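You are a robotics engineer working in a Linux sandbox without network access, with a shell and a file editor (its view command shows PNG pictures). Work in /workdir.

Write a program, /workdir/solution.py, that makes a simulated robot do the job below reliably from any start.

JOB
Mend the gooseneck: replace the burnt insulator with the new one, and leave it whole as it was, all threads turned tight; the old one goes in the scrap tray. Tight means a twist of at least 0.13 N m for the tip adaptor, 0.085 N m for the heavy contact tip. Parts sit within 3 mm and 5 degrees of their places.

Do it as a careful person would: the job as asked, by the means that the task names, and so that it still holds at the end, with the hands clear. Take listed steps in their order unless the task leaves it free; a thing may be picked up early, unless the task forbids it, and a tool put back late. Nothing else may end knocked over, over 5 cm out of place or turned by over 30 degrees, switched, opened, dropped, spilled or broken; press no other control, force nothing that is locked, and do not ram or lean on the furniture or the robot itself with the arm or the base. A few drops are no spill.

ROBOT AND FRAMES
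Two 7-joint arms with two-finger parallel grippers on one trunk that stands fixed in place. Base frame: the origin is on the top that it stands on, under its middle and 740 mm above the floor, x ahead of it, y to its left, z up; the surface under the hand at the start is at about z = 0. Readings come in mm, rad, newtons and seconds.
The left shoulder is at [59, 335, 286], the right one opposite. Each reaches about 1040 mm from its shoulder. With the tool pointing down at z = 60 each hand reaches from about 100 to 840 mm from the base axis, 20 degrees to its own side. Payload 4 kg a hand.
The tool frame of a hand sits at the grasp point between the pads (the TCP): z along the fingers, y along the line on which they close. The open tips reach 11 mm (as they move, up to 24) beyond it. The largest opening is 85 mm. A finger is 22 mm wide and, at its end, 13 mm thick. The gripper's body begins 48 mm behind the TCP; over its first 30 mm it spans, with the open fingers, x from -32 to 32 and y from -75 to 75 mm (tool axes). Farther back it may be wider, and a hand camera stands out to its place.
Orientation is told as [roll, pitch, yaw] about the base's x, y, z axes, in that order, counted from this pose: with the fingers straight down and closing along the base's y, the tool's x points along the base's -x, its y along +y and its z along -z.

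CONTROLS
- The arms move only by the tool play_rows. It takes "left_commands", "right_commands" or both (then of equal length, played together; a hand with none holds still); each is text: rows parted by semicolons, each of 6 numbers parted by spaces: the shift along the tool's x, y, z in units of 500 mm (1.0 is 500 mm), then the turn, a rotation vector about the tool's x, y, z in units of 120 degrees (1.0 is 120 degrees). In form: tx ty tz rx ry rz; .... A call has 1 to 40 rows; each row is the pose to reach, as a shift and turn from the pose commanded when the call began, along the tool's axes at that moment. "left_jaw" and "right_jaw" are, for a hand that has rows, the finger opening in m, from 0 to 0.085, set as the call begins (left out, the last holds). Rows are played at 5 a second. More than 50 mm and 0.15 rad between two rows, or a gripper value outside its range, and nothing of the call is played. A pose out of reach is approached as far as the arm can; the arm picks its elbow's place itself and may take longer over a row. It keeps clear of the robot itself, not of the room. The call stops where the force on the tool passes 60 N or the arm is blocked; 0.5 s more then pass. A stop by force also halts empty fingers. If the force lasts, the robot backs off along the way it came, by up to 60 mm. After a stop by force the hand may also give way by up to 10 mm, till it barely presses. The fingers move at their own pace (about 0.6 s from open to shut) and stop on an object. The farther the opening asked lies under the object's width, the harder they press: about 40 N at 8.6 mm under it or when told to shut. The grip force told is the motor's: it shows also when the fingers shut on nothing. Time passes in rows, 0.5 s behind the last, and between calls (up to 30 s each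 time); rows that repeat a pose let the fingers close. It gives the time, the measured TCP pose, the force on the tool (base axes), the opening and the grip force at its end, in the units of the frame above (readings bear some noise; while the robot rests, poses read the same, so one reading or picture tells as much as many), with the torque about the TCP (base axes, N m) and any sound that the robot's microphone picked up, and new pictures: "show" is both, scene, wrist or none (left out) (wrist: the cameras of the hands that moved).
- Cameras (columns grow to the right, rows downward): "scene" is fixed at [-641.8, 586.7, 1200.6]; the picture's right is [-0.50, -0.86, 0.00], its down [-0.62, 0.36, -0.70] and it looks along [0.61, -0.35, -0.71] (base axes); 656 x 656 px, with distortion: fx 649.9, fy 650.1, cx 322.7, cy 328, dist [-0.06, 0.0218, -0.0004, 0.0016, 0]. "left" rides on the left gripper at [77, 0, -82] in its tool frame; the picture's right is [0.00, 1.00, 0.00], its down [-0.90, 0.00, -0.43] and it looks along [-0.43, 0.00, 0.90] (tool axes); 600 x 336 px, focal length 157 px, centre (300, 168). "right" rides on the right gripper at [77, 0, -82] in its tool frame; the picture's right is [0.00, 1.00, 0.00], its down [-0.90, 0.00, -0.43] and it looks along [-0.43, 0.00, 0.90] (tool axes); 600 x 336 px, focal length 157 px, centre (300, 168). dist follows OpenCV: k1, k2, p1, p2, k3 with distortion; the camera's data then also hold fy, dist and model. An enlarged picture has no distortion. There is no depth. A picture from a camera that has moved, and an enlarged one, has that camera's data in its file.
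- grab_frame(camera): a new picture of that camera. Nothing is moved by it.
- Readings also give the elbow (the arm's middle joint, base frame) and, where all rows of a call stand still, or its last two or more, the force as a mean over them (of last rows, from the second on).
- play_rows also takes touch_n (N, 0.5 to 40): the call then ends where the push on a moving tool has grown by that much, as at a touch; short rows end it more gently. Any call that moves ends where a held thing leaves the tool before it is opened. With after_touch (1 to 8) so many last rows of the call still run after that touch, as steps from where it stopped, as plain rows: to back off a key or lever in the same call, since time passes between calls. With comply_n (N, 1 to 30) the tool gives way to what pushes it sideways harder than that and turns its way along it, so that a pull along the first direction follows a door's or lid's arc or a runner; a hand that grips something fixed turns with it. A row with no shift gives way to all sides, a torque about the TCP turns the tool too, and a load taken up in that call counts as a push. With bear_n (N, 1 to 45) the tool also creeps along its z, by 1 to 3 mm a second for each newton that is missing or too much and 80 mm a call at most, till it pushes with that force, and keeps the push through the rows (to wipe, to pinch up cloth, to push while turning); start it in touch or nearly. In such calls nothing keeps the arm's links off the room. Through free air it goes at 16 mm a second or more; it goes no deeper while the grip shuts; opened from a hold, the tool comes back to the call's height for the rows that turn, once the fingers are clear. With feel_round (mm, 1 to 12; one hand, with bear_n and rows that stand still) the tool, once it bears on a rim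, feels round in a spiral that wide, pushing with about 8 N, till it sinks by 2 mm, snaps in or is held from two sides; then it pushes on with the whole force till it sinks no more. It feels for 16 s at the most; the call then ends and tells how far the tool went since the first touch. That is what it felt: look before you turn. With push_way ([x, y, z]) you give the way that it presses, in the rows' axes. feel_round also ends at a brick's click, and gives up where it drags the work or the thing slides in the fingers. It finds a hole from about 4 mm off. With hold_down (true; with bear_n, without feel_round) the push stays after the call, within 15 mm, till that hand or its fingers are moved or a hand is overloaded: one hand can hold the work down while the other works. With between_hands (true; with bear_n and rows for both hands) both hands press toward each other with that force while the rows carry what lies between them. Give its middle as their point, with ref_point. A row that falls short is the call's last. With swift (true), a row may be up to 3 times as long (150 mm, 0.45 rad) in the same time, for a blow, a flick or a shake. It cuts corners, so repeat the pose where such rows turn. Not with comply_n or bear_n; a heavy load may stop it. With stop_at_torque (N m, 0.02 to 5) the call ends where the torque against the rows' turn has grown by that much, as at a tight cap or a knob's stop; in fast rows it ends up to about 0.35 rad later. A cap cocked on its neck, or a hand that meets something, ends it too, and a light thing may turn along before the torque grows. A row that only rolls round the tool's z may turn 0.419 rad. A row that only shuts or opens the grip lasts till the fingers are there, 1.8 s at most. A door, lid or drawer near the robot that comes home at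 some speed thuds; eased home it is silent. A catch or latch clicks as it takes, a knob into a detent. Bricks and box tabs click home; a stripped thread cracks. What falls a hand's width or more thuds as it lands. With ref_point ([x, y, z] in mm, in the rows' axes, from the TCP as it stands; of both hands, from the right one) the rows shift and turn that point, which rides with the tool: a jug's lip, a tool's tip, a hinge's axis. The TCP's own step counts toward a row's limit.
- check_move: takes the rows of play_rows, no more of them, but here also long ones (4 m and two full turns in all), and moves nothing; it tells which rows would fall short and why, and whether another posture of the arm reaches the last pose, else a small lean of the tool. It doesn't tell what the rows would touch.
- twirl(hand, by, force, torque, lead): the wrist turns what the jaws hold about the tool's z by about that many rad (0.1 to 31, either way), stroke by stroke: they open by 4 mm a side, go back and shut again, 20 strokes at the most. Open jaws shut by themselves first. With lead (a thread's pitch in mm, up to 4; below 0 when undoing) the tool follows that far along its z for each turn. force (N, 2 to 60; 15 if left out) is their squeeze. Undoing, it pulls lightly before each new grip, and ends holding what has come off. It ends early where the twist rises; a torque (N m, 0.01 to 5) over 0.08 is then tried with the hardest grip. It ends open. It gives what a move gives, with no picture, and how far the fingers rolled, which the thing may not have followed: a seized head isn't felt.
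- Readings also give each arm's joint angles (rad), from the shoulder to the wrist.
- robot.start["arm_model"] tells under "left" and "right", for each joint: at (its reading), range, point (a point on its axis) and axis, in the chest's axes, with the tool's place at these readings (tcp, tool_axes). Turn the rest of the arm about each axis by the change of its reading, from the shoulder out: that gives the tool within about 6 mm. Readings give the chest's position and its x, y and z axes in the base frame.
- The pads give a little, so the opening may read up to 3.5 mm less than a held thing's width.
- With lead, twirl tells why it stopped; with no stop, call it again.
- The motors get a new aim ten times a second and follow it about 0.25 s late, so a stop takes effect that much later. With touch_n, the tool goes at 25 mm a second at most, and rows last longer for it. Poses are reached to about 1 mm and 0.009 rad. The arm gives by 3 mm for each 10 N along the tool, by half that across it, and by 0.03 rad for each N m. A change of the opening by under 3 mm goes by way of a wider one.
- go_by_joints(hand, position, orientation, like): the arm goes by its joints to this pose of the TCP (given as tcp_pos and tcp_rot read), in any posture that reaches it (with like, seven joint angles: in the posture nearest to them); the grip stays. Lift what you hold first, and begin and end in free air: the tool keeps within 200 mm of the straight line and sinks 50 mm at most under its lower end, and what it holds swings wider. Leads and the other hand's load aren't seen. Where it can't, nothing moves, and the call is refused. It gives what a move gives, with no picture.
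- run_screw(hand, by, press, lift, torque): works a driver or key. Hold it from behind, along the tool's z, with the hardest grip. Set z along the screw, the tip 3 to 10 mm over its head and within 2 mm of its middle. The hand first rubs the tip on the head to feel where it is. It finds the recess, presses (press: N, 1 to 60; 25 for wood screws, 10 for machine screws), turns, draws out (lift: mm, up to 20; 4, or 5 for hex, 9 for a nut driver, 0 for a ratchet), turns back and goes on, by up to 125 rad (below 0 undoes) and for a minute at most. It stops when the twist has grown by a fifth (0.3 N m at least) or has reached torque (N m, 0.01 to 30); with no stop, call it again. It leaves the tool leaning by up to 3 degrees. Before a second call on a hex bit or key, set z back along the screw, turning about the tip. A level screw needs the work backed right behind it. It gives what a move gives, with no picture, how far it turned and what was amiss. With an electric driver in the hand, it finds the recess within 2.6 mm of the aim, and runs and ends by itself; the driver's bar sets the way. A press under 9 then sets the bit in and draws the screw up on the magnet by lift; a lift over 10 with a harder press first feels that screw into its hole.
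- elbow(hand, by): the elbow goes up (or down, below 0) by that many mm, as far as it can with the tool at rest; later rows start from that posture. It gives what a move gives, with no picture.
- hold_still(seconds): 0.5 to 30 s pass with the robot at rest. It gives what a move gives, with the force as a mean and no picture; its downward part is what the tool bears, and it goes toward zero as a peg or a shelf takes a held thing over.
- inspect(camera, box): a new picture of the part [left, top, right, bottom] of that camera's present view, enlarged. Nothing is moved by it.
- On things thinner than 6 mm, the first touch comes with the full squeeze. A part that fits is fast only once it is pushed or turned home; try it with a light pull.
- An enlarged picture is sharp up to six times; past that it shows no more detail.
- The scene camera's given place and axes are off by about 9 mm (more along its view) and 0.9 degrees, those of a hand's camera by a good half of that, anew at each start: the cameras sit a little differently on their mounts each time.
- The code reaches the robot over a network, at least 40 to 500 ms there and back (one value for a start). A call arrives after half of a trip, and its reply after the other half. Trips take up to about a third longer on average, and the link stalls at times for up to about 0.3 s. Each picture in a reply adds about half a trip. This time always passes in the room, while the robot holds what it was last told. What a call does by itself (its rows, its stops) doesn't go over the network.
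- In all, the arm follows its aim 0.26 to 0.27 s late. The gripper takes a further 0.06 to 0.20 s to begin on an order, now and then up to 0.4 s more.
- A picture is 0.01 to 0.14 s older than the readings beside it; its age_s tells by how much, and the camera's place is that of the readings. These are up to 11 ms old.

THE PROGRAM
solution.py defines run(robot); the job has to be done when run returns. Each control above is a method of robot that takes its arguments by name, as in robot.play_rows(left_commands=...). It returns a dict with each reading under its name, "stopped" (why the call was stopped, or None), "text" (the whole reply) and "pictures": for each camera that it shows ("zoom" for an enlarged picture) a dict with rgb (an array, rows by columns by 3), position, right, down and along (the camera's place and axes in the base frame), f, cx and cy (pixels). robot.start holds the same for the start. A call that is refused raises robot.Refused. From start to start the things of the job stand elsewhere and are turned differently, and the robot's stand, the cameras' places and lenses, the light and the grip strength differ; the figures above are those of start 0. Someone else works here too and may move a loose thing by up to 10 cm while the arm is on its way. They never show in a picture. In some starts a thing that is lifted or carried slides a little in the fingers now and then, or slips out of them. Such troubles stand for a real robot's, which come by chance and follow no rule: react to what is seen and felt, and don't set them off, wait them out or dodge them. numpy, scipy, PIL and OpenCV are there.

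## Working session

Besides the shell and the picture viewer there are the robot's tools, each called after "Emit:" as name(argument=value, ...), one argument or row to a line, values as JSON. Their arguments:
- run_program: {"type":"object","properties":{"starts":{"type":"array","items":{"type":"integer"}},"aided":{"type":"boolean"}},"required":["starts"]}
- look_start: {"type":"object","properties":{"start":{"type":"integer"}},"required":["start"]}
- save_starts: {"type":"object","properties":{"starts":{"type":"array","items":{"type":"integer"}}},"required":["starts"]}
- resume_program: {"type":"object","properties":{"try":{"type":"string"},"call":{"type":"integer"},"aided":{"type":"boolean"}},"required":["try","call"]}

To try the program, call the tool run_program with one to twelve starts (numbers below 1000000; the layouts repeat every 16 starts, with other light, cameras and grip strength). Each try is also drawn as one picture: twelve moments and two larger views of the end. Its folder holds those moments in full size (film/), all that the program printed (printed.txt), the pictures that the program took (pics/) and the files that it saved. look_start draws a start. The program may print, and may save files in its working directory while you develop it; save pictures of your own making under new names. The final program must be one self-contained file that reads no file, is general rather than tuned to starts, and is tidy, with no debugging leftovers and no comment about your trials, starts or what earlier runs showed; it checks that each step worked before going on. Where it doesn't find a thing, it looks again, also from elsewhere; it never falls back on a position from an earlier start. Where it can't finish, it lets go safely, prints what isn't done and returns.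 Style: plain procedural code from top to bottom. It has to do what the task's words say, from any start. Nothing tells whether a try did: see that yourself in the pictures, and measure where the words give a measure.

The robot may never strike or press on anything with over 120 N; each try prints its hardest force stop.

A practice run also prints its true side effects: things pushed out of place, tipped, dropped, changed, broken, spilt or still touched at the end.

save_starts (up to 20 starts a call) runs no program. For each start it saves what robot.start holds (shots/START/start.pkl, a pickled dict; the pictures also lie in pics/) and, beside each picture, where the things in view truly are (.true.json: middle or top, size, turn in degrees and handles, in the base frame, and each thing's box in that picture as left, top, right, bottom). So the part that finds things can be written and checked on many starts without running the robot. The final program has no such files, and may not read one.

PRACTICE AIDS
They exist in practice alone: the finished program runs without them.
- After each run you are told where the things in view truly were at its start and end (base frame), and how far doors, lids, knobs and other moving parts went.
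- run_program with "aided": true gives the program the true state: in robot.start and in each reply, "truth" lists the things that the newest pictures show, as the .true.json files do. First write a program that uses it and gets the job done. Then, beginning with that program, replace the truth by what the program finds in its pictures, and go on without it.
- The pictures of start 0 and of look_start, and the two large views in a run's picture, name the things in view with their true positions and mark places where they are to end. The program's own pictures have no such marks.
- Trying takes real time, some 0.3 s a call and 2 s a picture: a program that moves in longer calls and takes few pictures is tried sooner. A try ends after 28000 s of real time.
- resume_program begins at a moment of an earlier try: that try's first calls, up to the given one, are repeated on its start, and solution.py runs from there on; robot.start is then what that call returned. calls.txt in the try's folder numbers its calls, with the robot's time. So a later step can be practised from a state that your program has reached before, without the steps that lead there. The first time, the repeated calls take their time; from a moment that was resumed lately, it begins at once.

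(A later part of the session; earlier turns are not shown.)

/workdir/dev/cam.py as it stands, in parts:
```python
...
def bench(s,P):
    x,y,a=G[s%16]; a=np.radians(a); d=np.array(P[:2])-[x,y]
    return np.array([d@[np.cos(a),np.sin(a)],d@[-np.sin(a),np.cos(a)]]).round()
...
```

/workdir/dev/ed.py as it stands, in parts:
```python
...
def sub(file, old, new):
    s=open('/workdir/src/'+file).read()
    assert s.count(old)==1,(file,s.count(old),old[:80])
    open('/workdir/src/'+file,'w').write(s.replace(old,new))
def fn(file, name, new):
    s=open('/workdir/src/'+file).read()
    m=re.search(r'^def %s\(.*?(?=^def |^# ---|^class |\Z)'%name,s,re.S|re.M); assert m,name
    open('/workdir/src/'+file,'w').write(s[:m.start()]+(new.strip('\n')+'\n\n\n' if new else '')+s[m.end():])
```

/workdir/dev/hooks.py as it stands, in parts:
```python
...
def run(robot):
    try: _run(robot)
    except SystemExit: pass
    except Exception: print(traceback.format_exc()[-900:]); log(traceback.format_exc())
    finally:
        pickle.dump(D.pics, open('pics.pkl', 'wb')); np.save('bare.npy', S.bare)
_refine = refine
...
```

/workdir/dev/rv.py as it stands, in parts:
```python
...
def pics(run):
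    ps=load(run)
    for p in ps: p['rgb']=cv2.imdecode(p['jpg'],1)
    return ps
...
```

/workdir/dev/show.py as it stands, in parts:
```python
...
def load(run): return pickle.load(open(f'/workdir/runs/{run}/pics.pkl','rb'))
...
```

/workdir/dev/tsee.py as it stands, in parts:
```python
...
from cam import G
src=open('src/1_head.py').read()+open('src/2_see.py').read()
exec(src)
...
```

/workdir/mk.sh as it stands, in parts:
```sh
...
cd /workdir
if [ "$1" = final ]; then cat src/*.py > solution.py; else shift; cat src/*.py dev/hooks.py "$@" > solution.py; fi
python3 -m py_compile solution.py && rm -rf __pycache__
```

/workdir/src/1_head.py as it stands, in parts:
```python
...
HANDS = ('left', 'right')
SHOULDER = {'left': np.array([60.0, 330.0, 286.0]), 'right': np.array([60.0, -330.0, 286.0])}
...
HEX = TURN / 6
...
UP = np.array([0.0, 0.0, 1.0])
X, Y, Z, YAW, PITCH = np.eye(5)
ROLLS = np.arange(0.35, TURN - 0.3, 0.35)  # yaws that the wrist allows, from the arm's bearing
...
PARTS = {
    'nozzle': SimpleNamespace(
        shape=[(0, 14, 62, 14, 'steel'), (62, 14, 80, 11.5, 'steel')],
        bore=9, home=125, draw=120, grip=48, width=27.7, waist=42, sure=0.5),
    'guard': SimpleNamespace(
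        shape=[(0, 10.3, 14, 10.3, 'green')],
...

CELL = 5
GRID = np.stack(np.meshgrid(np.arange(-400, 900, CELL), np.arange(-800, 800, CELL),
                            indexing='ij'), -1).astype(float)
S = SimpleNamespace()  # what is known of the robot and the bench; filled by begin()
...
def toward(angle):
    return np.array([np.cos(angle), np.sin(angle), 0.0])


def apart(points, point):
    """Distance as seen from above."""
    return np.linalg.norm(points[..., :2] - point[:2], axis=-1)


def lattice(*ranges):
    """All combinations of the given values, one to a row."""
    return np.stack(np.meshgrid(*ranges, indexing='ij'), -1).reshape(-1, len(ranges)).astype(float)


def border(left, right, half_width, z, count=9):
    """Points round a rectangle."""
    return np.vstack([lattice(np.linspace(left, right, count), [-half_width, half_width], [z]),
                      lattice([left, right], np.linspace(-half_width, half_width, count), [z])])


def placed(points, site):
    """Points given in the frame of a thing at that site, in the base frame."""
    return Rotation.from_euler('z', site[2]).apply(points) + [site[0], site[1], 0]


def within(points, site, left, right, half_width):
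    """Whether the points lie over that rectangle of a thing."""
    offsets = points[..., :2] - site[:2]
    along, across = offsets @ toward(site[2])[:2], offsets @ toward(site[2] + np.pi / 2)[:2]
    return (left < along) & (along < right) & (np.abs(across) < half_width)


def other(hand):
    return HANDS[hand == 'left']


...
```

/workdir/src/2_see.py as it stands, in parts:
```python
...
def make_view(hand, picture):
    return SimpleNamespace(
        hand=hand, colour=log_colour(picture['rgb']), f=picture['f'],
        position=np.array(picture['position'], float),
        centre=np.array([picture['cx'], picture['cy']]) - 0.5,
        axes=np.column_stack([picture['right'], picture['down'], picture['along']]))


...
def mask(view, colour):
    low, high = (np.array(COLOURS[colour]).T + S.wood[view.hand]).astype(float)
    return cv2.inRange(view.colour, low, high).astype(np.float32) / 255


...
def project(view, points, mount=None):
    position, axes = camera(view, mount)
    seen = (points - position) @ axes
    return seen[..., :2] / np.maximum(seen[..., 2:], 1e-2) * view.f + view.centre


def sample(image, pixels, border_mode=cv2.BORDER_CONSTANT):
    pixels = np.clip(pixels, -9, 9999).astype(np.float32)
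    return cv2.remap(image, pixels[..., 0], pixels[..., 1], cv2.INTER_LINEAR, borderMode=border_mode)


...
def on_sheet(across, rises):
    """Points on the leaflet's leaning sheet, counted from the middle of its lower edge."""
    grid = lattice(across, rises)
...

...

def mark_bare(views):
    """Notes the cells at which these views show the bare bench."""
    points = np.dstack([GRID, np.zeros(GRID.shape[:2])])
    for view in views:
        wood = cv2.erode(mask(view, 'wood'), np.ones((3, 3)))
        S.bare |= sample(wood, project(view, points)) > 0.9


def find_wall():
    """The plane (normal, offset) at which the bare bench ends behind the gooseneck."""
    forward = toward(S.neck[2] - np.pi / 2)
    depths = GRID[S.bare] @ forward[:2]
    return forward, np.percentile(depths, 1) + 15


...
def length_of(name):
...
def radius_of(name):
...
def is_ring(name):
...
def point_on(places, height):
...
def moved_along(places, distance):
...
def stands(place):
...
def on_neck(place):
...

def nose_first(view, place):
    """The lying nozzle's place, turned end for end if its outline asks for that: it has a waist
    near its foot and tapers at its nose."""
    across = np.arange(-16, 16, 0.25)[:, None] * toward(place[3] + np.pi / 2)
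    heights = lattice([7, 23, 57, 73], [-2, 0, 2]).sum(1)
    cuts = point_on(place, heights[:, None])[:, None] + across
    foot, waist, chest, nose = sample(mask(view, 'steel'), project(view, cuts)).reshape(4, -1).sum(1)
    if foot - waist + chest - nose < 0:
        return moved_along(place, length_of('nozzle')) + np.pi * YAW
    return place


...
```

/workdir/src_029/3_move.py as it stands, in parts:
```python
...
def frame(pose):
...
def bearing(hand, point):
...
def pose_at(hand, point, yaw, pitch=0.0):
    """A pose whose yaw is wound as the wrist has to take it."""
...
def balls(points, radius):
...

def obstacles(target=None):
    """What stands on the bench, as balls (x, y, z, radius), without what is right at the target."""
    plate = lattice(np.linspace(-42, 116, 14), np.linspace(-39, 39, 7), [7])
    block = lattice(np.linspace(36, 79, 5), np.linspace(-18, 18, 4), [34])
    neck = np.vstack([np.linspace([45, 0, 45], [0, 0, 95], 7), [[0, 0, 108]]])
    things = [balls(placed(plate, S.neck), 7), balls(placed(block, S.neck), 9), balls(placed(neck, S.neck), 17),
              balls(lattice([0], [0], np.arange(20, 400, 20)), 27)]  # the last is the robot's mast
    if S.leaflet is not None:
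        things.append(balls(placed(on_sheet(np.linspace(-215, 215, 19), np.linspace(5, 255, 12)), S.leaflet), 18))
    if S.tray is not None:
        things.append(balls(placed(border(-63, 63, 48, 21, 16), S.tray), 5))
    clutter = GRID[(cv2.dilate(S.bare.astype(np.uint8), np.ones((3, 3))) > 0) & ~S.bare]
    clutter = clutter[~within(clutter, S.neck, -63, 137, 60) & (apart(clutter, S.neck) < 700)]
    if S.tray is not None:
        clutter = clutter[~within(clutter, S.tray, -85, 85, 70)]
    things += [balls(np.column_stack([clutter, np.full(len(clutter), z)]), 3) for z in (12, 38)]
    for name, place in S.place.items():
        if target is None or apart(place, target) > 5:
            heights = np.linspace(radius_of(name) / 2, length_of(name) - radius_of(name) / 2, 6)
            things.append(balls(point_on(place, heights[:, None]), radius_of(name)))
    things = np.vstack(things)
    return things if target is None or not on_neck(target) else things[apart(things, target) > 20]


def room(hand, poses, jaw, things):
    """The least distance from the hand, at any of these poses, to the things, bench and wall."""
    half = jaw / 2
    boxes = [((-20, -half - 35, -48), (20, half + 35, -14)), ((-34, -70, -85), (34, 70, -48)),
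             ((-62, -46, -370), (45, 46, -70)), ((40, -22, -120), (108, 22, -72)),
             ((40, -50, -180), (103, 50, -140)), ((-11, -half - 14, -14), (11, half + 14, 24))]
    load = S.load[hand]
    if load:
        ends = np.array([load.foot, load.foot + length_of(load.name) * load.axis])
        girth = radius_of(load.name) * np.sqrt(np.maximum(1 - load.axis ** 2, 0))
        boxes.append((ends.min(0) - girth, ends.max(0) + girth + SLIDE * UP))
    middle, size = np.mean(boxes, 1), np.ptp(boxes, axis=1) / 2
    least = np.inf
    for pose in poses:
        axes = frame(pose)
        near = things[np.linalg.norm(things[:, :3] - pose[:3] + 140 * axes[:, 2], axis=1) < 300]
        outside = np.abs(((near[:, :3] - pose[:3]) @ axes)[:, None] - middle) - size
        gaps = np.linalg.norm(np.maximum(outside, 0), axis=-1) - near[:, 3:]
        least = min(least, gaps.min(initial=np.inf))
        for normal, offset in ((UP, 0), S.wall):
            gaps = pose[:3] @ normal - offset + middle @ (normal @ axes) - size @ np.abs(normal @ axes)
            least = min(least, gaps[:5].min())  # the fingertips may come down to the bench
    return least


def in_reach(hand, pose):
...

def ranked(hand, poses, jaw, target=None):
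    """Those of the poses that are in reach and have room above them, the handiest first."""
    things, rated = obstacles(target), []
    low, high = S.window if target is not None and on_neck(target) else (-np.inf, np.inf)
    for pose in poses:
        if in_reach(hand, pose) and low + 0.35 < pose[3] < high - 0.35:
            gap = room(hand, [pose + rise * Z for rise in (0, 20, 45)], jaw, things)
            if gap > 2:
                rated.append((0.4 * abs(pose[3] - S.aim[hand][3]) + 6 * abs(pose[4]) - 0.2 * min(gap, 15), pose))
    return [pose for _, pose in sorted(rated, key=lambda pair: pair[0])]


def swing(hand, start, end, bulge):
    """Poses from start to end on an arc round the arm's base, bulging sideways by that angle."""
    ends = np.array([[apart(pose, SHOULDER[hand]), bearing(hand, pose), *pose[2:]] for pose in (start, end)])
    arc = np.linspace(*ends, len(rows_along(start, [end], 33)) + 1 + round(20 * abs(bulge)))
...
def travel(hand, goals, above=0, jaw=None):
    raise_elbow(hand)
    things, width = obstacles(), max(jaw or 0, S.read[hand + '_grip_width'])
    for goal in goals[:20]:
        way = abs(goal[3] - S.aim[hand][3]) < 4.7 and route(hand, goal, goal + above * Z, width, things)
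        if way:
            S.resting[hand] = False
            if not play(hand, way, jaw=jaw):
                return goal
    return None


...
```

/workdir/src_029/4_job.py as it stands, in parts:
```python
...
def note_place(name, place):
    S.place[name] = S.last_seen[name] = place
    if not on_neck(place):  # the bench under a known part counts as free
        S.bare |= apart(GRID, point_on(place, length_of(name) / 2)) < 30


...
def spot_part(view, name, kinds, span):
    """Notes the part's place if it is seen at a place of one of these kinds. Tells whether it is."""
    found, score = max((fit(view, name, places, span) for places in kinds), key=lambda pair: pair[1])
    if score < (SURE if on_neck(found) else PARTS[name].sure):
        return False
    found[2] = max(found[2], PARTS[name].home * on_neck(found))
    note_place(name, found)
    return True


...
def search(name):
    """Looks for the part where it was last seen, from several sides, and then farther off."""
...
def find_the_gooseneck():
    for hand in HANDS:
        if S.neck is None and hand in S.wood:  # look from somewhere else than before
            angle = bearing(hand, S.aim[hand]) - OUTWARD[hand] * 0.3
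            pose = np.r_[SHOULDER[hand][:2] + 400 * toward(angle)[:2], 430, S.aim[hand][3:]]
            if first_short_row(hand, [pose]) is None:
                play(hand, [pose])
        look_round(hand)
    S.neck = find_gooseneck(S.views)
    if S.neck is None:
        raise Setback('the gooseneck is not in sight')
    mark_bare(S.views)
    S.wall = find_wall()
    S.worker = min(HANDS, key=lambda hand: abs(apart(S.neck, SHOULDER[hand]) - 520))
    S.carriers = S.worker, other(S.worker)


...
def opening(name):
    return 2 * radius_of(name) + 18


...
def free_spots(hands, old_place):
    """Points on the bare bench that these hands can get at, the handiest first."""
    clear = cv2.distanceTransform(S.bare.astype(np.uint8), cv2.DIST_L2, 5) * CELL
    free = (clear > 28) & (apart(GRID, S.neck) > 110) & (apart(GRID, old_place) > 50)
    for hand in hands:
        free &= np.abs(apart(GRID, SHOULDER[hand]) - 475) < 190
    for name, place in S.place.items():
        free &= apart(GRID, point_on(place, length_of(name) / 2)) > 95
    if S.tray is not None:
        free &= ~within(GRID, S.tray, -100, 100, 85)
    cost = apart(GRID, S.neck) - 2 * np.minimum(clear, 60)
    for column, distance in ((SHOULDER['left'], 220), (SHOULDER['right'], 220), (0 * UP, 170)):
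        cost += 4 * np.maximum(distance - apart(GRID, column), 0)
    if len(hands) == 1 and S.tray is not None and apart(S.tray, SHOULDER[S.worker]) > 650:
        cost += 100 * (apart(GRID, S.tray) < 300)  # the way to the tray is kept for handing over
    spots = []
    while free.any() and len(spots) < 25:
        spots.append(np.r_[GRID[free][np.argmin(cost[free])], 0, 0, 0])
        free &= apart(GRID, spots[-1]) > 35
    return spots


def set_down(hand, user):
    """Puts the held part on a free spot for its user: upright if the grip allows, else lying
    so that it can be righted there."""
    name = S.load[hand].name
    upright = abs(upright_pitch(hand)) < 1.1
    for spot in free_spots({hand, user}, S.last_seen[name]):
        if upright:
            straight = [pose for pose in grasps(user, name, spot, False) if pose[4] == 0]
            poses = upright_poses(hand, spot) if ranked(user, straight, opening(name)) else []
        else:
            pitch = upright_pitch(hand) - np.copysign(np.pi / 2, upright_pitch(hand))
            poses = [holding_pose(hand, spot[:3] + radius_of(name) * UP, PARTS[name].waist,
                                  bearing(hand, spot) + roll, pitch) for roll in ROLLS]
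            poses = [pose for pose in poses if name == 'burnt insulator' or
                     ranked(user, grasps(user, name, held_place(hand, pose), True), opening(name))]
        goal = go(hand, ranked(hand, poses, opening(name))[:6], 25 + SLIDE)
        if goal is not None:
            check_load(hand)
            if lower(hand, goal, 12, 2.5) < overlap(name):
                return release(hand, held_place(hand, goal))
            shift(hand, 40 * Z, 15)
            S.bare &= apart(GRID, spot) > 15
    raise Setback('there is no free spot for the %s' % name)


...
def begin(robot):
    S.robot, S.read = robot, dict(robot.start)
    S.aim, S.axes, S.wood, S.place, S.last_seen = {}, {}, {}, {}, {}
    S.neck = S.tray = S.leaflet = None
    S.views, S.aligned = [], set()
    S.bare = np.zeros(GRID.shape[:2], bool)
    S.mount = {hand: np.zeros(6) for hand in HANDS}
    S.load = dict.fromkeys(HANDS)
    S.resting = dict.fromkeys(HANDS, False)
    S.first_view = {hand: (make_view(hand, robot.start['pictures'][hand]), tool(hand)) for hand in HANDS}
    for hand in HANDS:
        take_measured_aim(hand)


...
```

```bash
cd /workdir && python3 - <<'E'
exec(open('dev/ed.py').read())
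fn('2_see.py','nose_first','''
def right_way_round(view, place):
    """The lying nozzle's place, turned end for end if its waist isn't on the side of its foot."""
    across = np.arange(-16, 16, 0.25)[:, None] * toward(place[3] + np.pi / 2)
    cuts = point_on(place, np.arange(18.5, 62)[:, None])[:, None] + across
    widths = np.convolve(sample(mask(view, 'steel'), project(view, cuts)).sum(1), np.ones(5), 'valid')
    if np.argmin(widths) > len(widths) / 2:
        return moved_along(place, length_of('nozzle')) + np.pi * YAW
    return place
''')
sub('4_job.py',"""    found[2] = max(found[2], PARTS[name].home * on_neck(found))
""","""    if on_neck(found):
        found[2] = max(found[2], PARTS[name].home)
    elif name == 'nozzle' and not stands(found):
        found = right_way_round(view, found)
""")
# free space in levels
sub('1_head.py',"CELL = 5\n","LEVELS = (0, 15, 28)  # heights at which the free space over the bench is mapped\nCELL = 5\n")
fn('2_see.py','mark_bare','''
def mark_bare(views):
    """Notes, level by level, the cells through which these views show the bare bench."""
    for view in views:
        wood = cv2.erode(mask(view, 'wood'), np.ones((3, 3)))
        for free, z in zip(S.free, LEVELS):
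            free |= sample(wood, project(view, np.dstack([GRID, np.full(GRID.shape[:2], z)]))) > 0.9
''')
fn('2_see.py','find_wall','''
def find_bench_ends():
    """Notes where the bare bench ends: at the wall behind the gooseneck and at the front edge."""
    S.forward = toward(S.neck[2] - np.pi / 2)
    S.wall, S.front = np.percentile(GRID[S.free[0]] @ S.forward[:2], [1, 99]) + [15, 0]
''')
s=open('src/4_job.py').read()
s=s.replace("S.wall = find_wall()","find_bench_ends()")
s=s.replace("S.bare |= apart(GRID, point_on","S.free |= apart(GRID, point_on")
s=s.replace("cv2.distanceTransform(S.bare.","cv2.distanceTransform(S.free[0].")
s=s.replace("S.bare &= apart(GRID, spot) > 15","S.free &= apart(GRID, spot) > 15")
s=s.replace("S.bare = np.zeros(GRID.shape[:2], bool)","S.free = np.zeros((len(LEVELS), *GRID.shape[:2]), bool)")
open('src/4_job.py','w').write(s)
fn('3_move.py','obstacles','''
def clutter():
    """Points on the rims of all that hides the bench and is none of the known things."""
    unknown = ~within(GRID, S.neck, -63, 137, 60) & (apart(GRID, S.neck) < 700)
    unknown &= GRID @ S.forward[:2] < S.front - 10
    if S.tray is not None:
        unknown &= ~within(GRID, S.tray, -85, 85, 70)
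    points = []
    for free, z in zip(S.free, LEVELS):
        unknown &= ~free
        rim = GRID[unknown & (cv2.dilate(free.astype(np.uint8), np.ones((3, 3))) > 0)]
        points.append(np.column_stack([rim, np.full(len(rim), z + 11)]))
    return np.vstack(points)


def obstacles(hand, target=None):
    """What is in a hand's way, as balls (x, y, z, radius), without what is right at the target."""
    plate = lattice(np.linspace(-42, 116, 14), np.linspace(-39, 39, 7), [7])
    block = lattice(np.linspace(36, 79, 5), np.linspace(-18, 18, 4), [34])
    neck = np.vstack([np.linspace([45, 0, 45], [0, 0, 95], 7), [[0, 0, 108]]])
    mast = lattice([0], [0], np.arange(20, 400, 20))
    column = np.linspace([1, 1, 0.1], [1, 1, 1], 10) * SHOULDER[other(hand)]
    things = [balls(placed(plate, S.neck), 7), balls(placed(block, S.neck), 9),
              balls(placed(neck, S.neck), 17), balls(mast, 27), balls(column, 48), balls(clutter(), 3)]
    if S.leaflet is not None:
        sheet = on_sheet(np.linspace(-215, 215, 19), np.linspace(5, 255, 12))
        things.append(balls(placed(sheet, S.leaflet), 18))
    if S.tray is not None:
        things.append(balls(placed(border(-63, 63, 48, 21, 16), S.tray), 5))
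    for name, place in S.place.items():
        if target is None or apart(place, target) > 5:
            heights = np.linspace(radius_of(name) / 2, length_of(name) - radius_of(name) / 2, 6)
            things.append(balls(point_on(place, heights[:, None]), radius_of(name)))
    things = np.vstack(things)
    return things if target is None or not on_neck(target) else things[apart(things, target) > 20]
''')
s=open('src/3_move.py').read()
s=s.replace("obstacles(target), []","obstacles(hand, target), []").replace("obstacles()","obstacles(hand)").replace("((UP, 0), S.wall)","((UP, 0), (S.forward, S.wall))")
open('src/3_move.py','w').write(s)
s=open('dev/hooks.py').read().replace("np.save('bare.npy', S.bare)","np.save('bare.npy', S.free)")
open('dev/hooks.py','w').write(s)
E
grep -n "S.bare\|obstacles(" src/*.py
sed -i 's/nose_first/right_way_round/' /tmp/t1.py; python3 /tmp/t1.py 027_start2 028_start2 | cut -c1-90
cat > /tmp/t3.py <<'E'
import pickle,numpy as np,re
__name__='x'; exec(open('/workdir/dev/rv.py').read())
o=pickle.load(open('runs/029_start11/chk.pkl','rb'))
ps=pics('028_start11'); S.free=np.zeros((3,*GRID.shape[:2]),bool)
mounts={p['hand']:p['mount'] for p in ps}; woods={p['hand']:p['wood'] for p in ps}
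S.mount=mounts;S.wood=woods
vs=[make_view(p['hand'],p) for p in ps if p['f']<160 and p['n']<50]; print(len(vs))
mark_bare(vs)
S.neck=np.array([203,-285,5.52]);S.tray=np.array([435,-405,0.]);S.leaflet=np.array([250,-20,5.73]);S.place={};S.last_seen={};S.load=dict.fromkeys(HANDS);find_bench_ends()
print(S.wall-S.neck[:2]@S.forward[:2],S.front-S.neck[:2]@S.forward[:2])
place=np.array([137.,-255,0,0,0]);note_place('new insulator',place);th=obstacles('left',place)
rows={}
for roll,pitch,pose,n,t in o:
    ok='every row' in t
    g=room('left',[pose+r*Z for r in (0,20,45)],39,th)
    tag='ok' if ok else ('B' if 'body' in t else 'O' if 'other arm' in t else 'L' if 'limit' in t else 'R')+str(n-int(re.search(r'row (\d+)',t).group(1)))
    rows.setdefault(round(roll,2),{})[pitch]='%3s%s%4.0f'%(tag,' ' if in_reach('left',pose) else '!',g)
pp=sorted(rows[0.2]);print('     ',' '.join('%8.2f'%p for p in pp))
for r in rows: print('%4.2f'%r,' '.join(rows[r][p] for p in pp))
im=np.zeros((800,800,3),np.uint8)
def px(p): return (int(400-(p[1]+255)*1.0),int(400-(p[0]-137)*1.0))
for i,j in np.argwhere(S.free[0]): cv2.circle(im,px(GRID[i,j]),2,(90,60,30),-1)
for t in th:
    if t[2]<45: cv2.circle(im,px(t),1,{11:(255,255,255),26:(0,255,0),39:(0,128,255)}[t[2]] if t[3]==3 else (255,0,0),-1)
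sheet([im],1,'v.png',w=800)
E
python3 /tmp/t3.py
```

```text
src/3_move.py:129:def obstacles(hand, target=None):
src/3_move.py:185:    things, rated = obstacles(hand, target), []
src/3_move.py:236:    things, width = obstacles(hand), max(jaw or 0, S.read[hand + '_grip_width'])
src/3_move.py:283:    if hand == S.worker or room(hand, poses, 85, obstacles(hand)) < 30:
027_start2 83 far stand 0.43 lie 0.79 err [-1.   -1.75  0.  ] head 2.03 yaw -153.0 [26.14 
027_start2 86 near stand 0.19 lie 0.83 err [ 0.5  -2.25  0.  ] head 2.04 yaw -153.0 [23.86
027_start2 90 far stand 0.50 lie 0.82 err [-1.75 -0.75  0.  ] head 2.03 yaw -153.0 [28.4  
027_start2 93 near stand 0.15 lie 0.83 err [ 1.25 -2.25  0.  ] head 2.06 yaw -153.0 [24.37
027_start2 97 far stand 0.47 lie 0.86 err [-2.   -1.25  0.  ] head 2.05 yaw -153.0 [27.64 
027_start2 100 near stand 0.18 lie 0.82 err [ 1.25 -2.25  0.  ] head 2.06 yaw -153.0 [24.2
027_start2 104 far stand 0.47 lie 0.85 err [-1.75 -1.    0.  ] head 2.03 yaw -153.0 [28.12
027_start2 107 near stand 0.19 lie 0.84 err [ 1. -2.  0.] head 2.06 yaw -153.0 [24.01 24.7
028_start2 66 far stand 0.45 lie 0.73 err [-1.75  1.25  0.  ] head 0.36 yaw 109.0 [28.96 2
028_start2 69 near stand 0.20 lie 0.75 err [-3.75 -2.75  0.  ] head 0.32 yaw 109.0 [23.3  
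028_start2 73 far stand 0.43 lie 0.75 err [-2.75  0.5   0.  ] head 0.29 yaw 109.0 [26.86 2
028_start2 76 near stand 0.19 lie 0.75 err [-3.5  -2.75  0.  ] head 0.32 yaw 109.0 [23.44 
028_start2 80 far stand 0.44 lie 0.75 err [-2.75  0.25  0.  ] head 0.30 yaw 109.0 [26.54 2
028_start2 86 far stand 0.44 lie 0.75 err [-2.75  0.25  0.  ] head 0.30 yaw 109.0 [26.87 2
028_start2 92 far stand 0.45 lie 0.74 err [-2.  1.  0.] head 0.35 yaw 109.0 [27.85 27.57 2
028_start2 95 near stand 0.20 lie 0.75 err [-4.   -2.75  0.  ] head 0.32 yaw 109.0 [23.14 
9Traceback (most recent call last):
  File "/tmp/t3.py", line 8, in <module>
    mark_bare(vs)
    ~~~~~~~~~^^^^
  File "<string>", line 279, in mark_bare
  File "<string>", line 182, in mask
TypeError: unsupported operand type(s) for +: 'float' and 'NoneType'
```

View /workdir/pics/v.png

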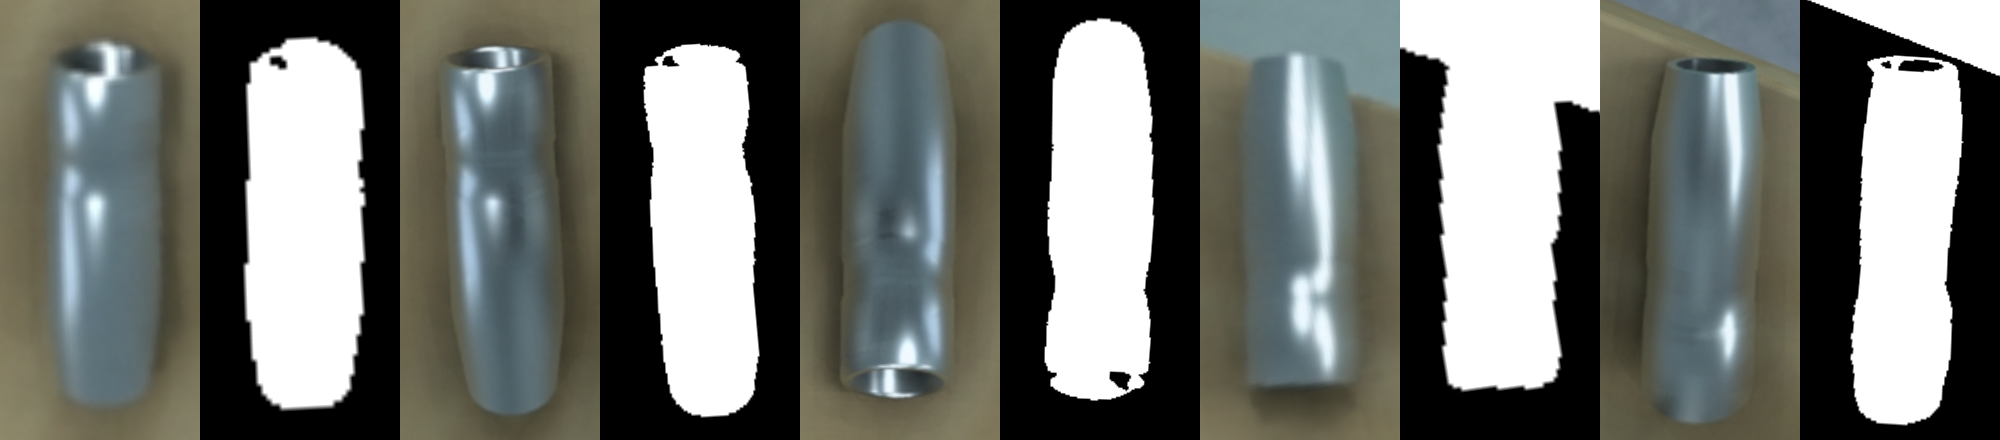

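```bash
cd /workdir && sed -i "s/^mark_bare(vs)/S.wood={h:wood_colour([v for v in vs if v.hand==h]) for h in HANDS}; mark_bare(vs)/" /tmp/t3.py && python3 /tmp/t3.py
```

```text
9
-499.3018396920166 177.54930248986452
         -0.60    -0.45    -0.30    -0.15     0.00     0.15     0.30     0.45     0.60
0.20  ok!  -3  ok!  -4  ok!  -6  ok! -13  O2! -18  O2! -21  O2! -21  R2! -21  R3! -21
0.45  ok   -2  ok   -8  B0  -12  B1  -12  O2  -17  O2  -17  R2  -17  R2  -17  R3! -17
0.70  B2  -11  B1  -11  B1  -11  B1  -11  B2  -11  B1  -17  B1  -17  R2  -17  R3! -17
0.95  B1  -16  O1  -16  O2  -16  B2  -16  O2  -16  O1  -17  ok  -17  R2  -17  R2  -17
1.20  B1  -27  O2  -27  O2  -27  O2  -25  O2  -17  O1  -17  ok  -17  ok  -17  R2  -17
1.45  O2  -44  O2  -42  O2  -32  O2  -24  O2  -24  O1  -24  ok  -17  ok  -17  ok  -17
1.70  O2  -41  O2  -41  O2  -45  O2  -45  O2  -45  O1  -33  B0  -17  ok  -17  ok  -17
1.95  O2  -48  O2  -48  O2  -48  O2  -48  O2  -47  O1  -36  B1  -21  ok  -17  ok  -17
2.20  O2  -48  O2  -48  O2  -48  O2  -48  O2  -48  O1  -34  B1  -18  ok  -17  ok  -17
2.45  O3! -48  O2  -48  O2  -48  O2  -48  O2  -47  O2  -37  B1  -20  ok  -15  ok  -15
2.70  R3! -44  O2  -44  O2  -48  O2  -48  O2  -48  O2  -32  B0  -15  ok  -11  ok   -7
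2.95  R3! -46  R2! -42  O2  -31  O2  -26  O2  -26  O1  -26  ok  -12  ok   -6  ok   -5
3.20  R3! -28  R2! -28  O2  -28  O2  -25  O2  -16  O1   -8  ok   -7  ok   -5  ok   -5
3.45  R3! -17  R2  -17  O2  -17  O2  -16  O2  -16  O1  -14  ok  -10  ok   -3  ok   -7
3.70  R3! -17  R2  -17  B1  -17  B2  -12  O2  -11  O1  -11  B1  -11  B1  -10  B2   -9
3.95  R2! -17  R2  -17  B1  -17  B1  -17  O2  -17  O2  -12  O1  -12  O1  -12  B1  -12
4.20  R2  -17  ok  -17  ok  -17  ok  -17  O2  -18  O2  -20  O2  -20  O2  -20  O1  -20
4.45  ok  -17  ok  -17  ok  -17  ok  -17  O2  -17  O2  -24  O2  -33  O2  -34  O2  -34
4.70  ok  -17  ok  -17  ok  -17  ok  -15  O2  -18  O2  -29  O2  -29  O2  -37  O2  -43
4.95  ok  -17  ok  -17  ok  -17  ok  -15  B1  -11  O2  -48  O2  -48  O2  -48  O2  -48
5.20  ok  -17  ok  -17  ok  -17  ok  -17  B1  -15  O2  -46  O2  -48  O2  -48  O2  -48
5.45  ok  -17  ok  -17  ok  -17  ok  -17  B1  -17  O2  -45  O2  -48  O2  -48  O3  -48
5.70  ok  -10  ok  -15  ok  -15  ok  -15  O1  -15  O2  -48  O2  -48  O2  -48  R3! -48
5.95  ok   -7  ok   -7  ok  -13  ok  -16  B1  -17  O2  -34  O2! -34  R2! -34  R3! -40
```

View /workdir/pics/v.png

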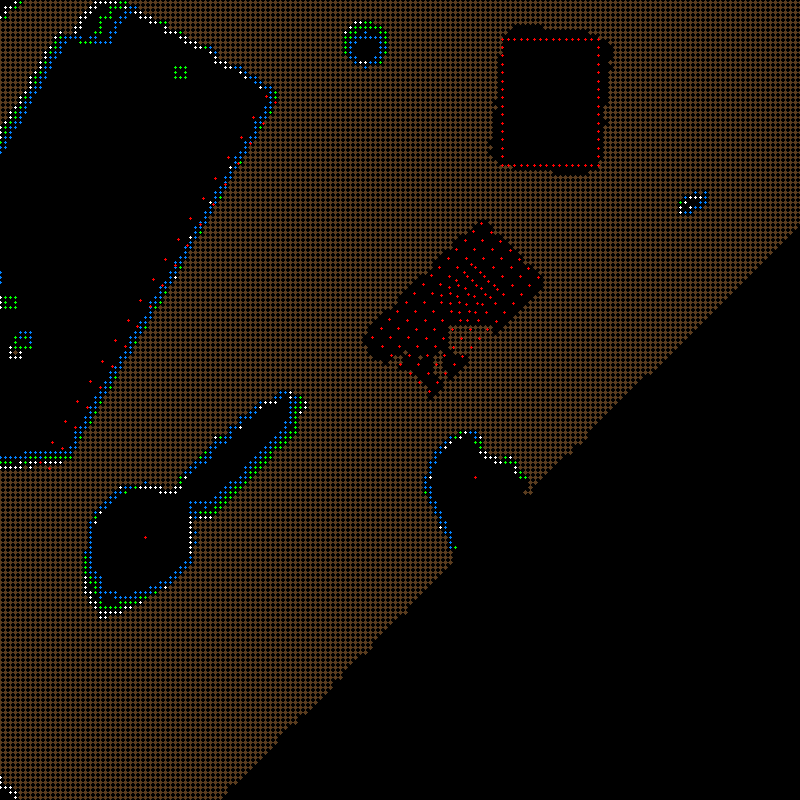

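```bash
cd /workdir && cat >> /tmp/t3.py <<'E'
def detail(pose,jaw=39):
    half=jaw/2
    boxes = [((-20, -half - 35, -48), (20, half + 35, -14)), ((-34, -70, -85), (34, 70, -48)),
             ((-62, -46, -370), (45, 46, -70)), ((40, -22, -120), (108, 22, -72)),
             ((40, -50, -180), (103, 50, -140)), ((-11, -half - 14, -14), (11, half + 14, 24))]
    middle, size = np.mean(boxes, 1), np.ptp(boxes, axis=1) / 2
    axes=frame(pose); outside = np.abs(((th[:, :3] - pose[:3]) @ axes)[:, None] - middle) - size
    gaps = np.linalg.norm(np.maximum(outside, 0), axis=-1) - th[:, 3:]
    return ' | '.join('b%d %.0f r%d z%d'%(b,gaps[:,b].min(),th[gaps[:,b].argmin(),3],th[gaps[:,b].argmin(),2]) for b in range(6))
for roll,pitch,pose,n,t in o:
    if 'every row' in t and (2.9<roll<3.8 or roll<0.8): print('%.2f %.2f'%(roll,pitch),pose[:3],detail(pose))
from PIL import Image
a=np.array(Image.open('shots/11/pics/000_scene.png').convert('RGB'))
p=[p for p in ps if p['n']==174][0]
sheet([cv2.resize(a[150:380,230:460],None,fx=4,fy=4,interpolation=cv2.INTER_CUBIC),cv2.resize(p['rgb'][106:336,170:400],None,fx=4,fy=4,interpolation=cv2.INTER_CUBIC)],2,'v.png',w=800)
E
python3 /tmp/t3.py | tail -n +28
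```

```text
0.20 -0.15 [ 136.22 -252.74   28.82] b0 5 r48 z57 | b1 -13 r48 z85 | b2 -10 r17 z108 | b3 42 r3 z39 | b4 71 r48 z171 | b5 -7 r7 z7
0.20 -0.30 [ 135.46 -250.53   28.29] b0 8 r48 z57 | b1 -6 r48 z85 | b2 1 r17 z108 | b3 23 r3 z39 | b4 90 r3 z39 | b5 -6 r7 z7
0.20 -0.45 [ 134.74 -248.42   27.41] b0 12 r48 z57 | b1 3 r48 z85 | b2 10 r48 z114 | b3 3 r3 z39 | b4 67 r3 z39 | b5 -4 r7 z7
0.20 -0.60 [ 134.07 -246.46   26.21] b0 16 r48 z57 | b1 12 r48 z85 | b2 4 r27 z300 | b3 -3 r3 z39 | b4 42 r3 z39 | b5 -3 r7 z7
0.45 -0.45 [ 133.18 -249.18   27.41] b0 6 r48 z57 | b1 -8 r48 z85 | b2 12 r48 z114 | b3 9 r3 z39 | b4 67 r3 z39 | b5 1 r7 z7
0.45 -0.60 [ 132.04 -247.45   26.21] b0 8 r48 z57 | b1 -2 r48 z85 | b2 7 r27 z300 | b3 -1 r3 z26 | b4 42 r3 z39 | b5 2 r7 z7
2.95 0.30 [ 137.29 -250.28   28.29] b0 16 r17 z95 | b1 -2 r17 z95 | b2 6 r17 z108 | b3 3 r48 z143 | b4 -12 r48 z200 | b5 -7 r7 z7
2.95 0.45 [ 137.42 -248.05   27.41] b0 18 r7 z7 | b1 8 r17 z95 | b2 15 r17 z108 | b3 6 r48 z143 | b4 11 r48 z200 | b5 -6 r7 z7
2.95 0.60 [ 137.55 -245.98   26.21] b0 14 r7 z7 | b1 18 r17 z95 | b2 8 r3 z39 | b3 16 r48 z143 | b4 38 r48 z200 | b5 -5 r7 z7
3.20 0.30 [ 136.11 -250.36   28.29] b0 13 r48 z57 | b1 2 r48 z85 | b2 11 r17 z108 | b3 20 r48 z143 | b4 -7 r48 z200 | b5 -6 r7 z7
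3.20 0.45 [ 135.69 -248.16   27.41] b0 17 r3 z39 | b1 12 r48 z85 | b2 23 r3 z39 | b3 20 r48 z143 | b4 5 r48 z200 | b5 -5 r7 z7
3.20 0.60 [ 135.3  -246.13   26.21] b0 21 r3 z39 | b1 22 r48 z85 | b2 7 r3 z39 | b3 23 r48 z143 | b4 26 r48 z200 | b5 -5 r7 z7
3.45 0.30 [ 134.99 -250.72   28.29] b0 6 r48 z57 | b1 -10 r48 z85 | b2 11 r48 z114 | b3 11 r17 z108 | b4 4 r48 z200 | b5 -3 r7 z7
3.45 0.45 [ 134.04 -248.7    27.41] b0 9 r48 z57 | b1 -3 r48 z85 | b2 16 r48 z114 | b3 19 r17 z108 | b4 5 r48 z200 | b5 -3 r7 z7
3.45 0.60 [ 133.16 -246.82   26.21] b0 12 r48 z57 | b1 6 r48 z85 | b2 -7 r27 z300 | b3 31 r17 z108 | b4 16 r48 z200 | b5 -1 r7 z7
```

View /workdir/pics/v.png

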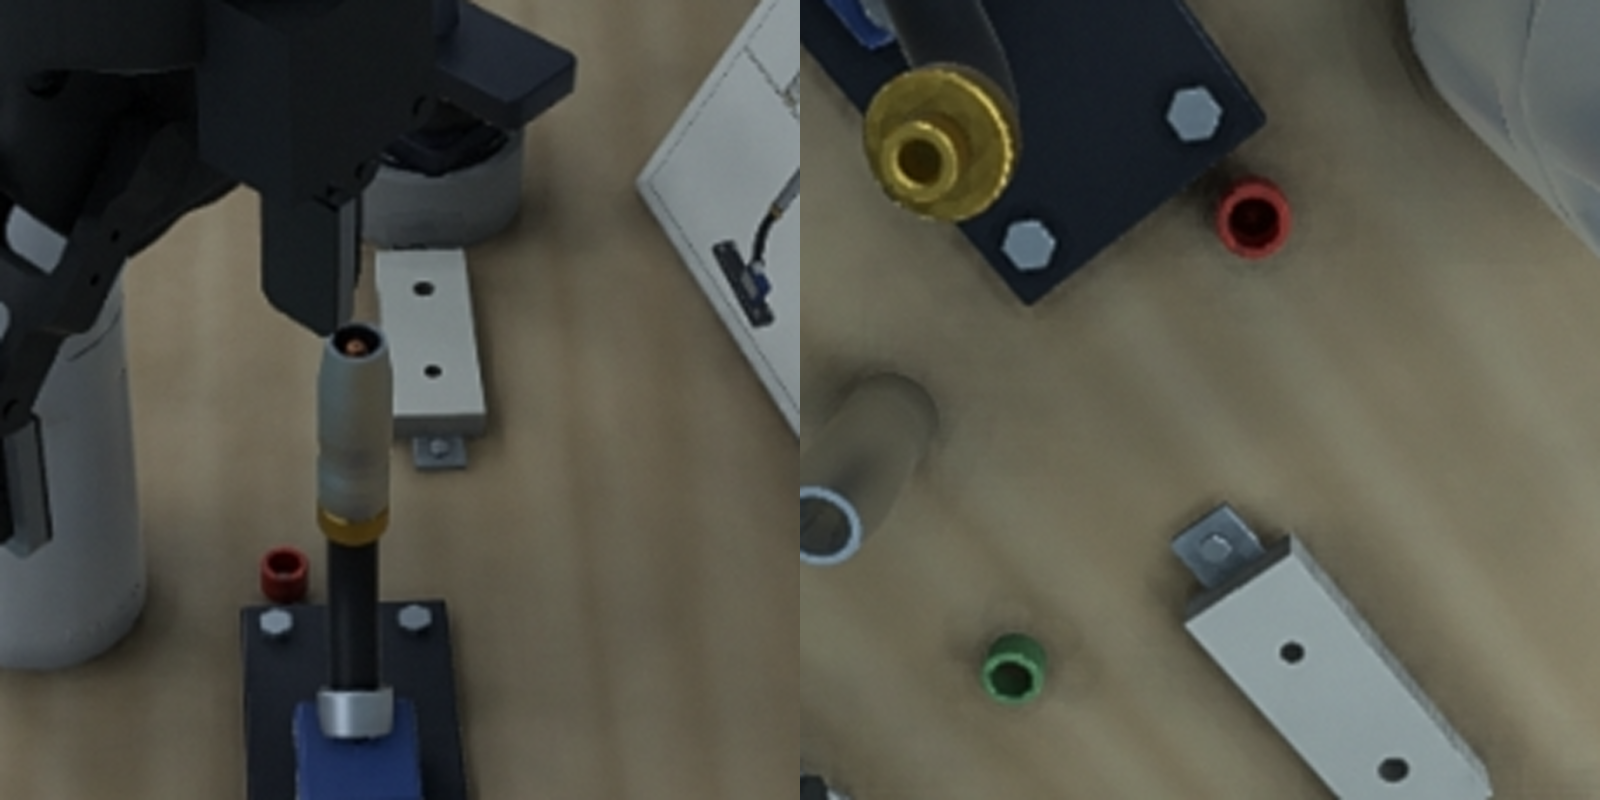

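```bash
cd /workdir && python3 - <<'E'
exec(open('dev/ed.py').read())
sub('1_head.py',"LEVELS = (0, 15, 28)  # heights at which the free space over the bench is mapped\n","")
fn('2_see.py','mark_bare','''
def mark_bare(views):
    """Notes the cells at which these views show the bare bench."""
    points = np.dstack([GRID, np.zeros(GRID.shape[:2])])
    for view in views:
        wood = cv2.erode(mask(view, 'wood'), np.ones((3, 3)))
        S.bare |= sample(wood, project(view, points)) > 0.9
''')
sub('2_see.py',"GRID[S.free[0]]","GRID[S.bare]")
s=open('src/4_job.py').read()
s=s.replace("S.free[0]","S.bare").replace("S.free = np.zeros((len(LEVELS), *GRID.shape[:2]), bool)","S.bare = np.zeros(GRID.shape[:2], bool)").replace("S.free ","S.bare ")
open('src/4_job.py','w').write(s)
s=open('dev/hooks.py').read().replace("S.free","S.bare"); open('dev/hooks.py','w').write(s)
fn('3_move.py','clutter','''
def clutter():
    """Points on the rims of all that hides the bench and is none of the known things."""
    rim = GRID[(cv2.dilate(S.bare.astype(np.uint8), np.ones((3, 3))) > 0) & ~S.bare]
    unknown = ~within(rim, S.neck, -63, 137, 60) & (apart(rim, S.neck) < 700)
    unknown &= rim @ S.forward[:2] < S.front - 10
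    if S.tray is not None:
        unknown &= ~within(rim, S.tray, -85, 85, 70)
    return np.vstack([np.insert(rim[unknown], 2, z, axis=1) for z in (12, 38)])
''')
sub('3_move.py',"balls(column, 48)","balls(column, 36)")
fn('3_move.py','ranked','''
def ranked(hand, poses, jaw, target=None):
    """Those of the poses that are in reach and have room above them, the handiest first, and of
    those that are turned alike only the one with most room."""
    things, best = obstacles(hand, target), {}
    low, high = S.window if target is not None and on_neck(target) else (-np.inf, np.inf)
    for pose in poses:
        if in_reach(hand, pose) and low + 0.35 < pose[3] < high - 0.35:
            gap = min(room(hand, [pose + rise * Z for rise in (0, 20, 45)], jaw, things), 15)
            cost = 0.4 * abs(pose[3] - S.aim[hand][3]) + 6 * abs(pose[4]) - 0.2 * gap
            turn = tuple(pose[3:].round(2))
            if gap > 2 and (turn not in best or cost < best[turn][0] - 0.3):
                best[turn] = cost, pose
    return [pose for _, pose in sorted(best.values(), key=lambda pair: pair[0])]
''')
sub('3_move.py',"""        least = min(least, gaps.min(initial=np.inf))
        for normal, offset in ((UP, 0), (S.forward, S.wall)):
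            gaps = pose[:3] @ normal - offset + middle @ (normal @ axes) - size @ np.abs(normal @ axes)
            least = min(least, gaps[:5].min())  # the fingertips may come down to the bench
""","""        least = min(least, gaps.min(initial=np.inf))
        for normal, offset in ((UP, 0), (S.forward, S.wall)):
            gaps = pose[:3] @ normal - offset + middle @ (normal @ axes) - size @ np.abs(normal @ axes)
            least = min(least, gaps[:5].min())  # the fingertips may come down to the bench
        if least < 0:
            break
""")
sub('3_move.py',"goals[:20]","goals[:30]")
sub('4_job.py',"return 2 * radius_of(name) + 18","return 2 * radius_of(name) + 15")
fn('4_job.py','grasps','''
def standing_grasps(hand, name, place, plain):
    """Poses for gripping a standing part: plain ones from straight above, or also those for
    tight places, which lean or take the part near the pads' edge."""
    rolls, pitches, offsets = (ROLLS, [0], [0]) if plain else (FINE_ROLLS, PITCHES, [0, -6, 6])
    yaws = S.hex + HEX * np.arange(6) if name == 'head' else bearing(hand, place) + rolls
    pad = point_on(place, PARTS[name].grip - 16)
    return [pose_at(hand, pad + 2.5 * bool(pitch) * UP + offset * toward(yaw) - 16 * fingers(yaw, pitch), yaw, pitch)
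            for yaw, pitch, offset in lattice(yaws, pitches, offsets)]


def lying_grasps(hand, name, place, plain):
    """Poses for gripping a lying part. In the plain ones the hand leans over its top end, so that
    it leans back once the part stands; the others only serve to carry it elsewhere."""
    tilts = lattice([0, np.pi], PITCHES)
    if plain:
        tilts = [(0, 0.9), (0, 1.05), (np.pi, -0.55), (np.pi, -0.67), (np.pi, -0.8)]
    poses = []
    for side, pitch in tilts:
        depth = 24 * np.cos(pitch) + 11 * np.sin(abs(pitch))  # of the fingertips under the TCP
        height = place[2] - radius_of(name) + 2 + depth
        back = (height - place[2]) * np.tan(pitch) * np.cos(side) * 0.55
        for offset in (0,) if plain or is_ring(name) else (0, -12, 12):
            point = point_on(place, PARTS[name].waist + back + offset)
            poses.append(pose_at(hand, np.r_[point[:2], height], place[3] + side, pitch))
    return poses


def grasps(hand, name, place, plain):
    return (standing_grasps if stands(place) else lying_grasps)(hand, name, place, plain)
''')
E
python3 - <<'E'
import numpy as np
for R in (14,10.5,9.2):
  for lean in (0,0.3,0.55,0.67,0.9,1.05):
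    h=2+24*np.cos(lean)+11*np.sin(lean)-R
    print(R,lean,'old back %.1f'%(-8.5+24*np.sin(lean)+11*np.cos(lean)),'centre-line back %.1f'%(h*np.tan(lean)),'new %.1f'%(h*np.tan(lean)*.55),'h',round(h,1))
E
```

```text
14 0 old back 2.5 centre-line back 0.0 new 0.0 h 12.0
14 0.3 old back 9.1 centre-line back 4.4 new 2.4 h 14.2
14 0.55 old back 13.4 centre-line back 8.7 new 4.8 h 14.2
14 0.67 old back 15.0 centre-line back 10.8 new 5.9 h 13.6
14 0.9 old back 17.1 centre-line back 14.5 new 8.0 h 11.5
14 1.05 old back 17.8 centre-line back 16.5 new 9.1 h 9.5
10.5 0 old back 2.5 centre-line back 0.0 new 0.0 h 15.5
10.5 0.3 old back 9.1 centre-line back 5.5 new 3.0 h 17.7
10.5 0.55 old back 13.4 centre-line back 10.9 new 6.0 h 17.7
10.5 0.67 old back 15.0 centre-line back 13.6 new 7.5 h 17.1
10.5 0.9 old back 17.1 centre-line back 18.9 new 10.4 h 15.0
10.5 1.05 old back 17.8 centre-line back 22.6 new 12.4 h 13.0
9.2 0 old back 2.5 centre-line back 0.0 new 0.0 h 16.8
9.2 0.3 old back 9.1 centre-line back 5.9 new 3.2 h 19.0
9.2 0.55 old back 13.4 centre-line back 11.7 new 6.4 h 19.0
9.2 0.67 old back 15.0 centre-line back 14.6 new 8.0 h 18.4
9.2 0.9 old back 17.1 centre-line back 20.6 new 11.3 h 16.3
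9.2 1.05 old back 17.8 centre-line back 24.9 new 13.7 h 14.3
```

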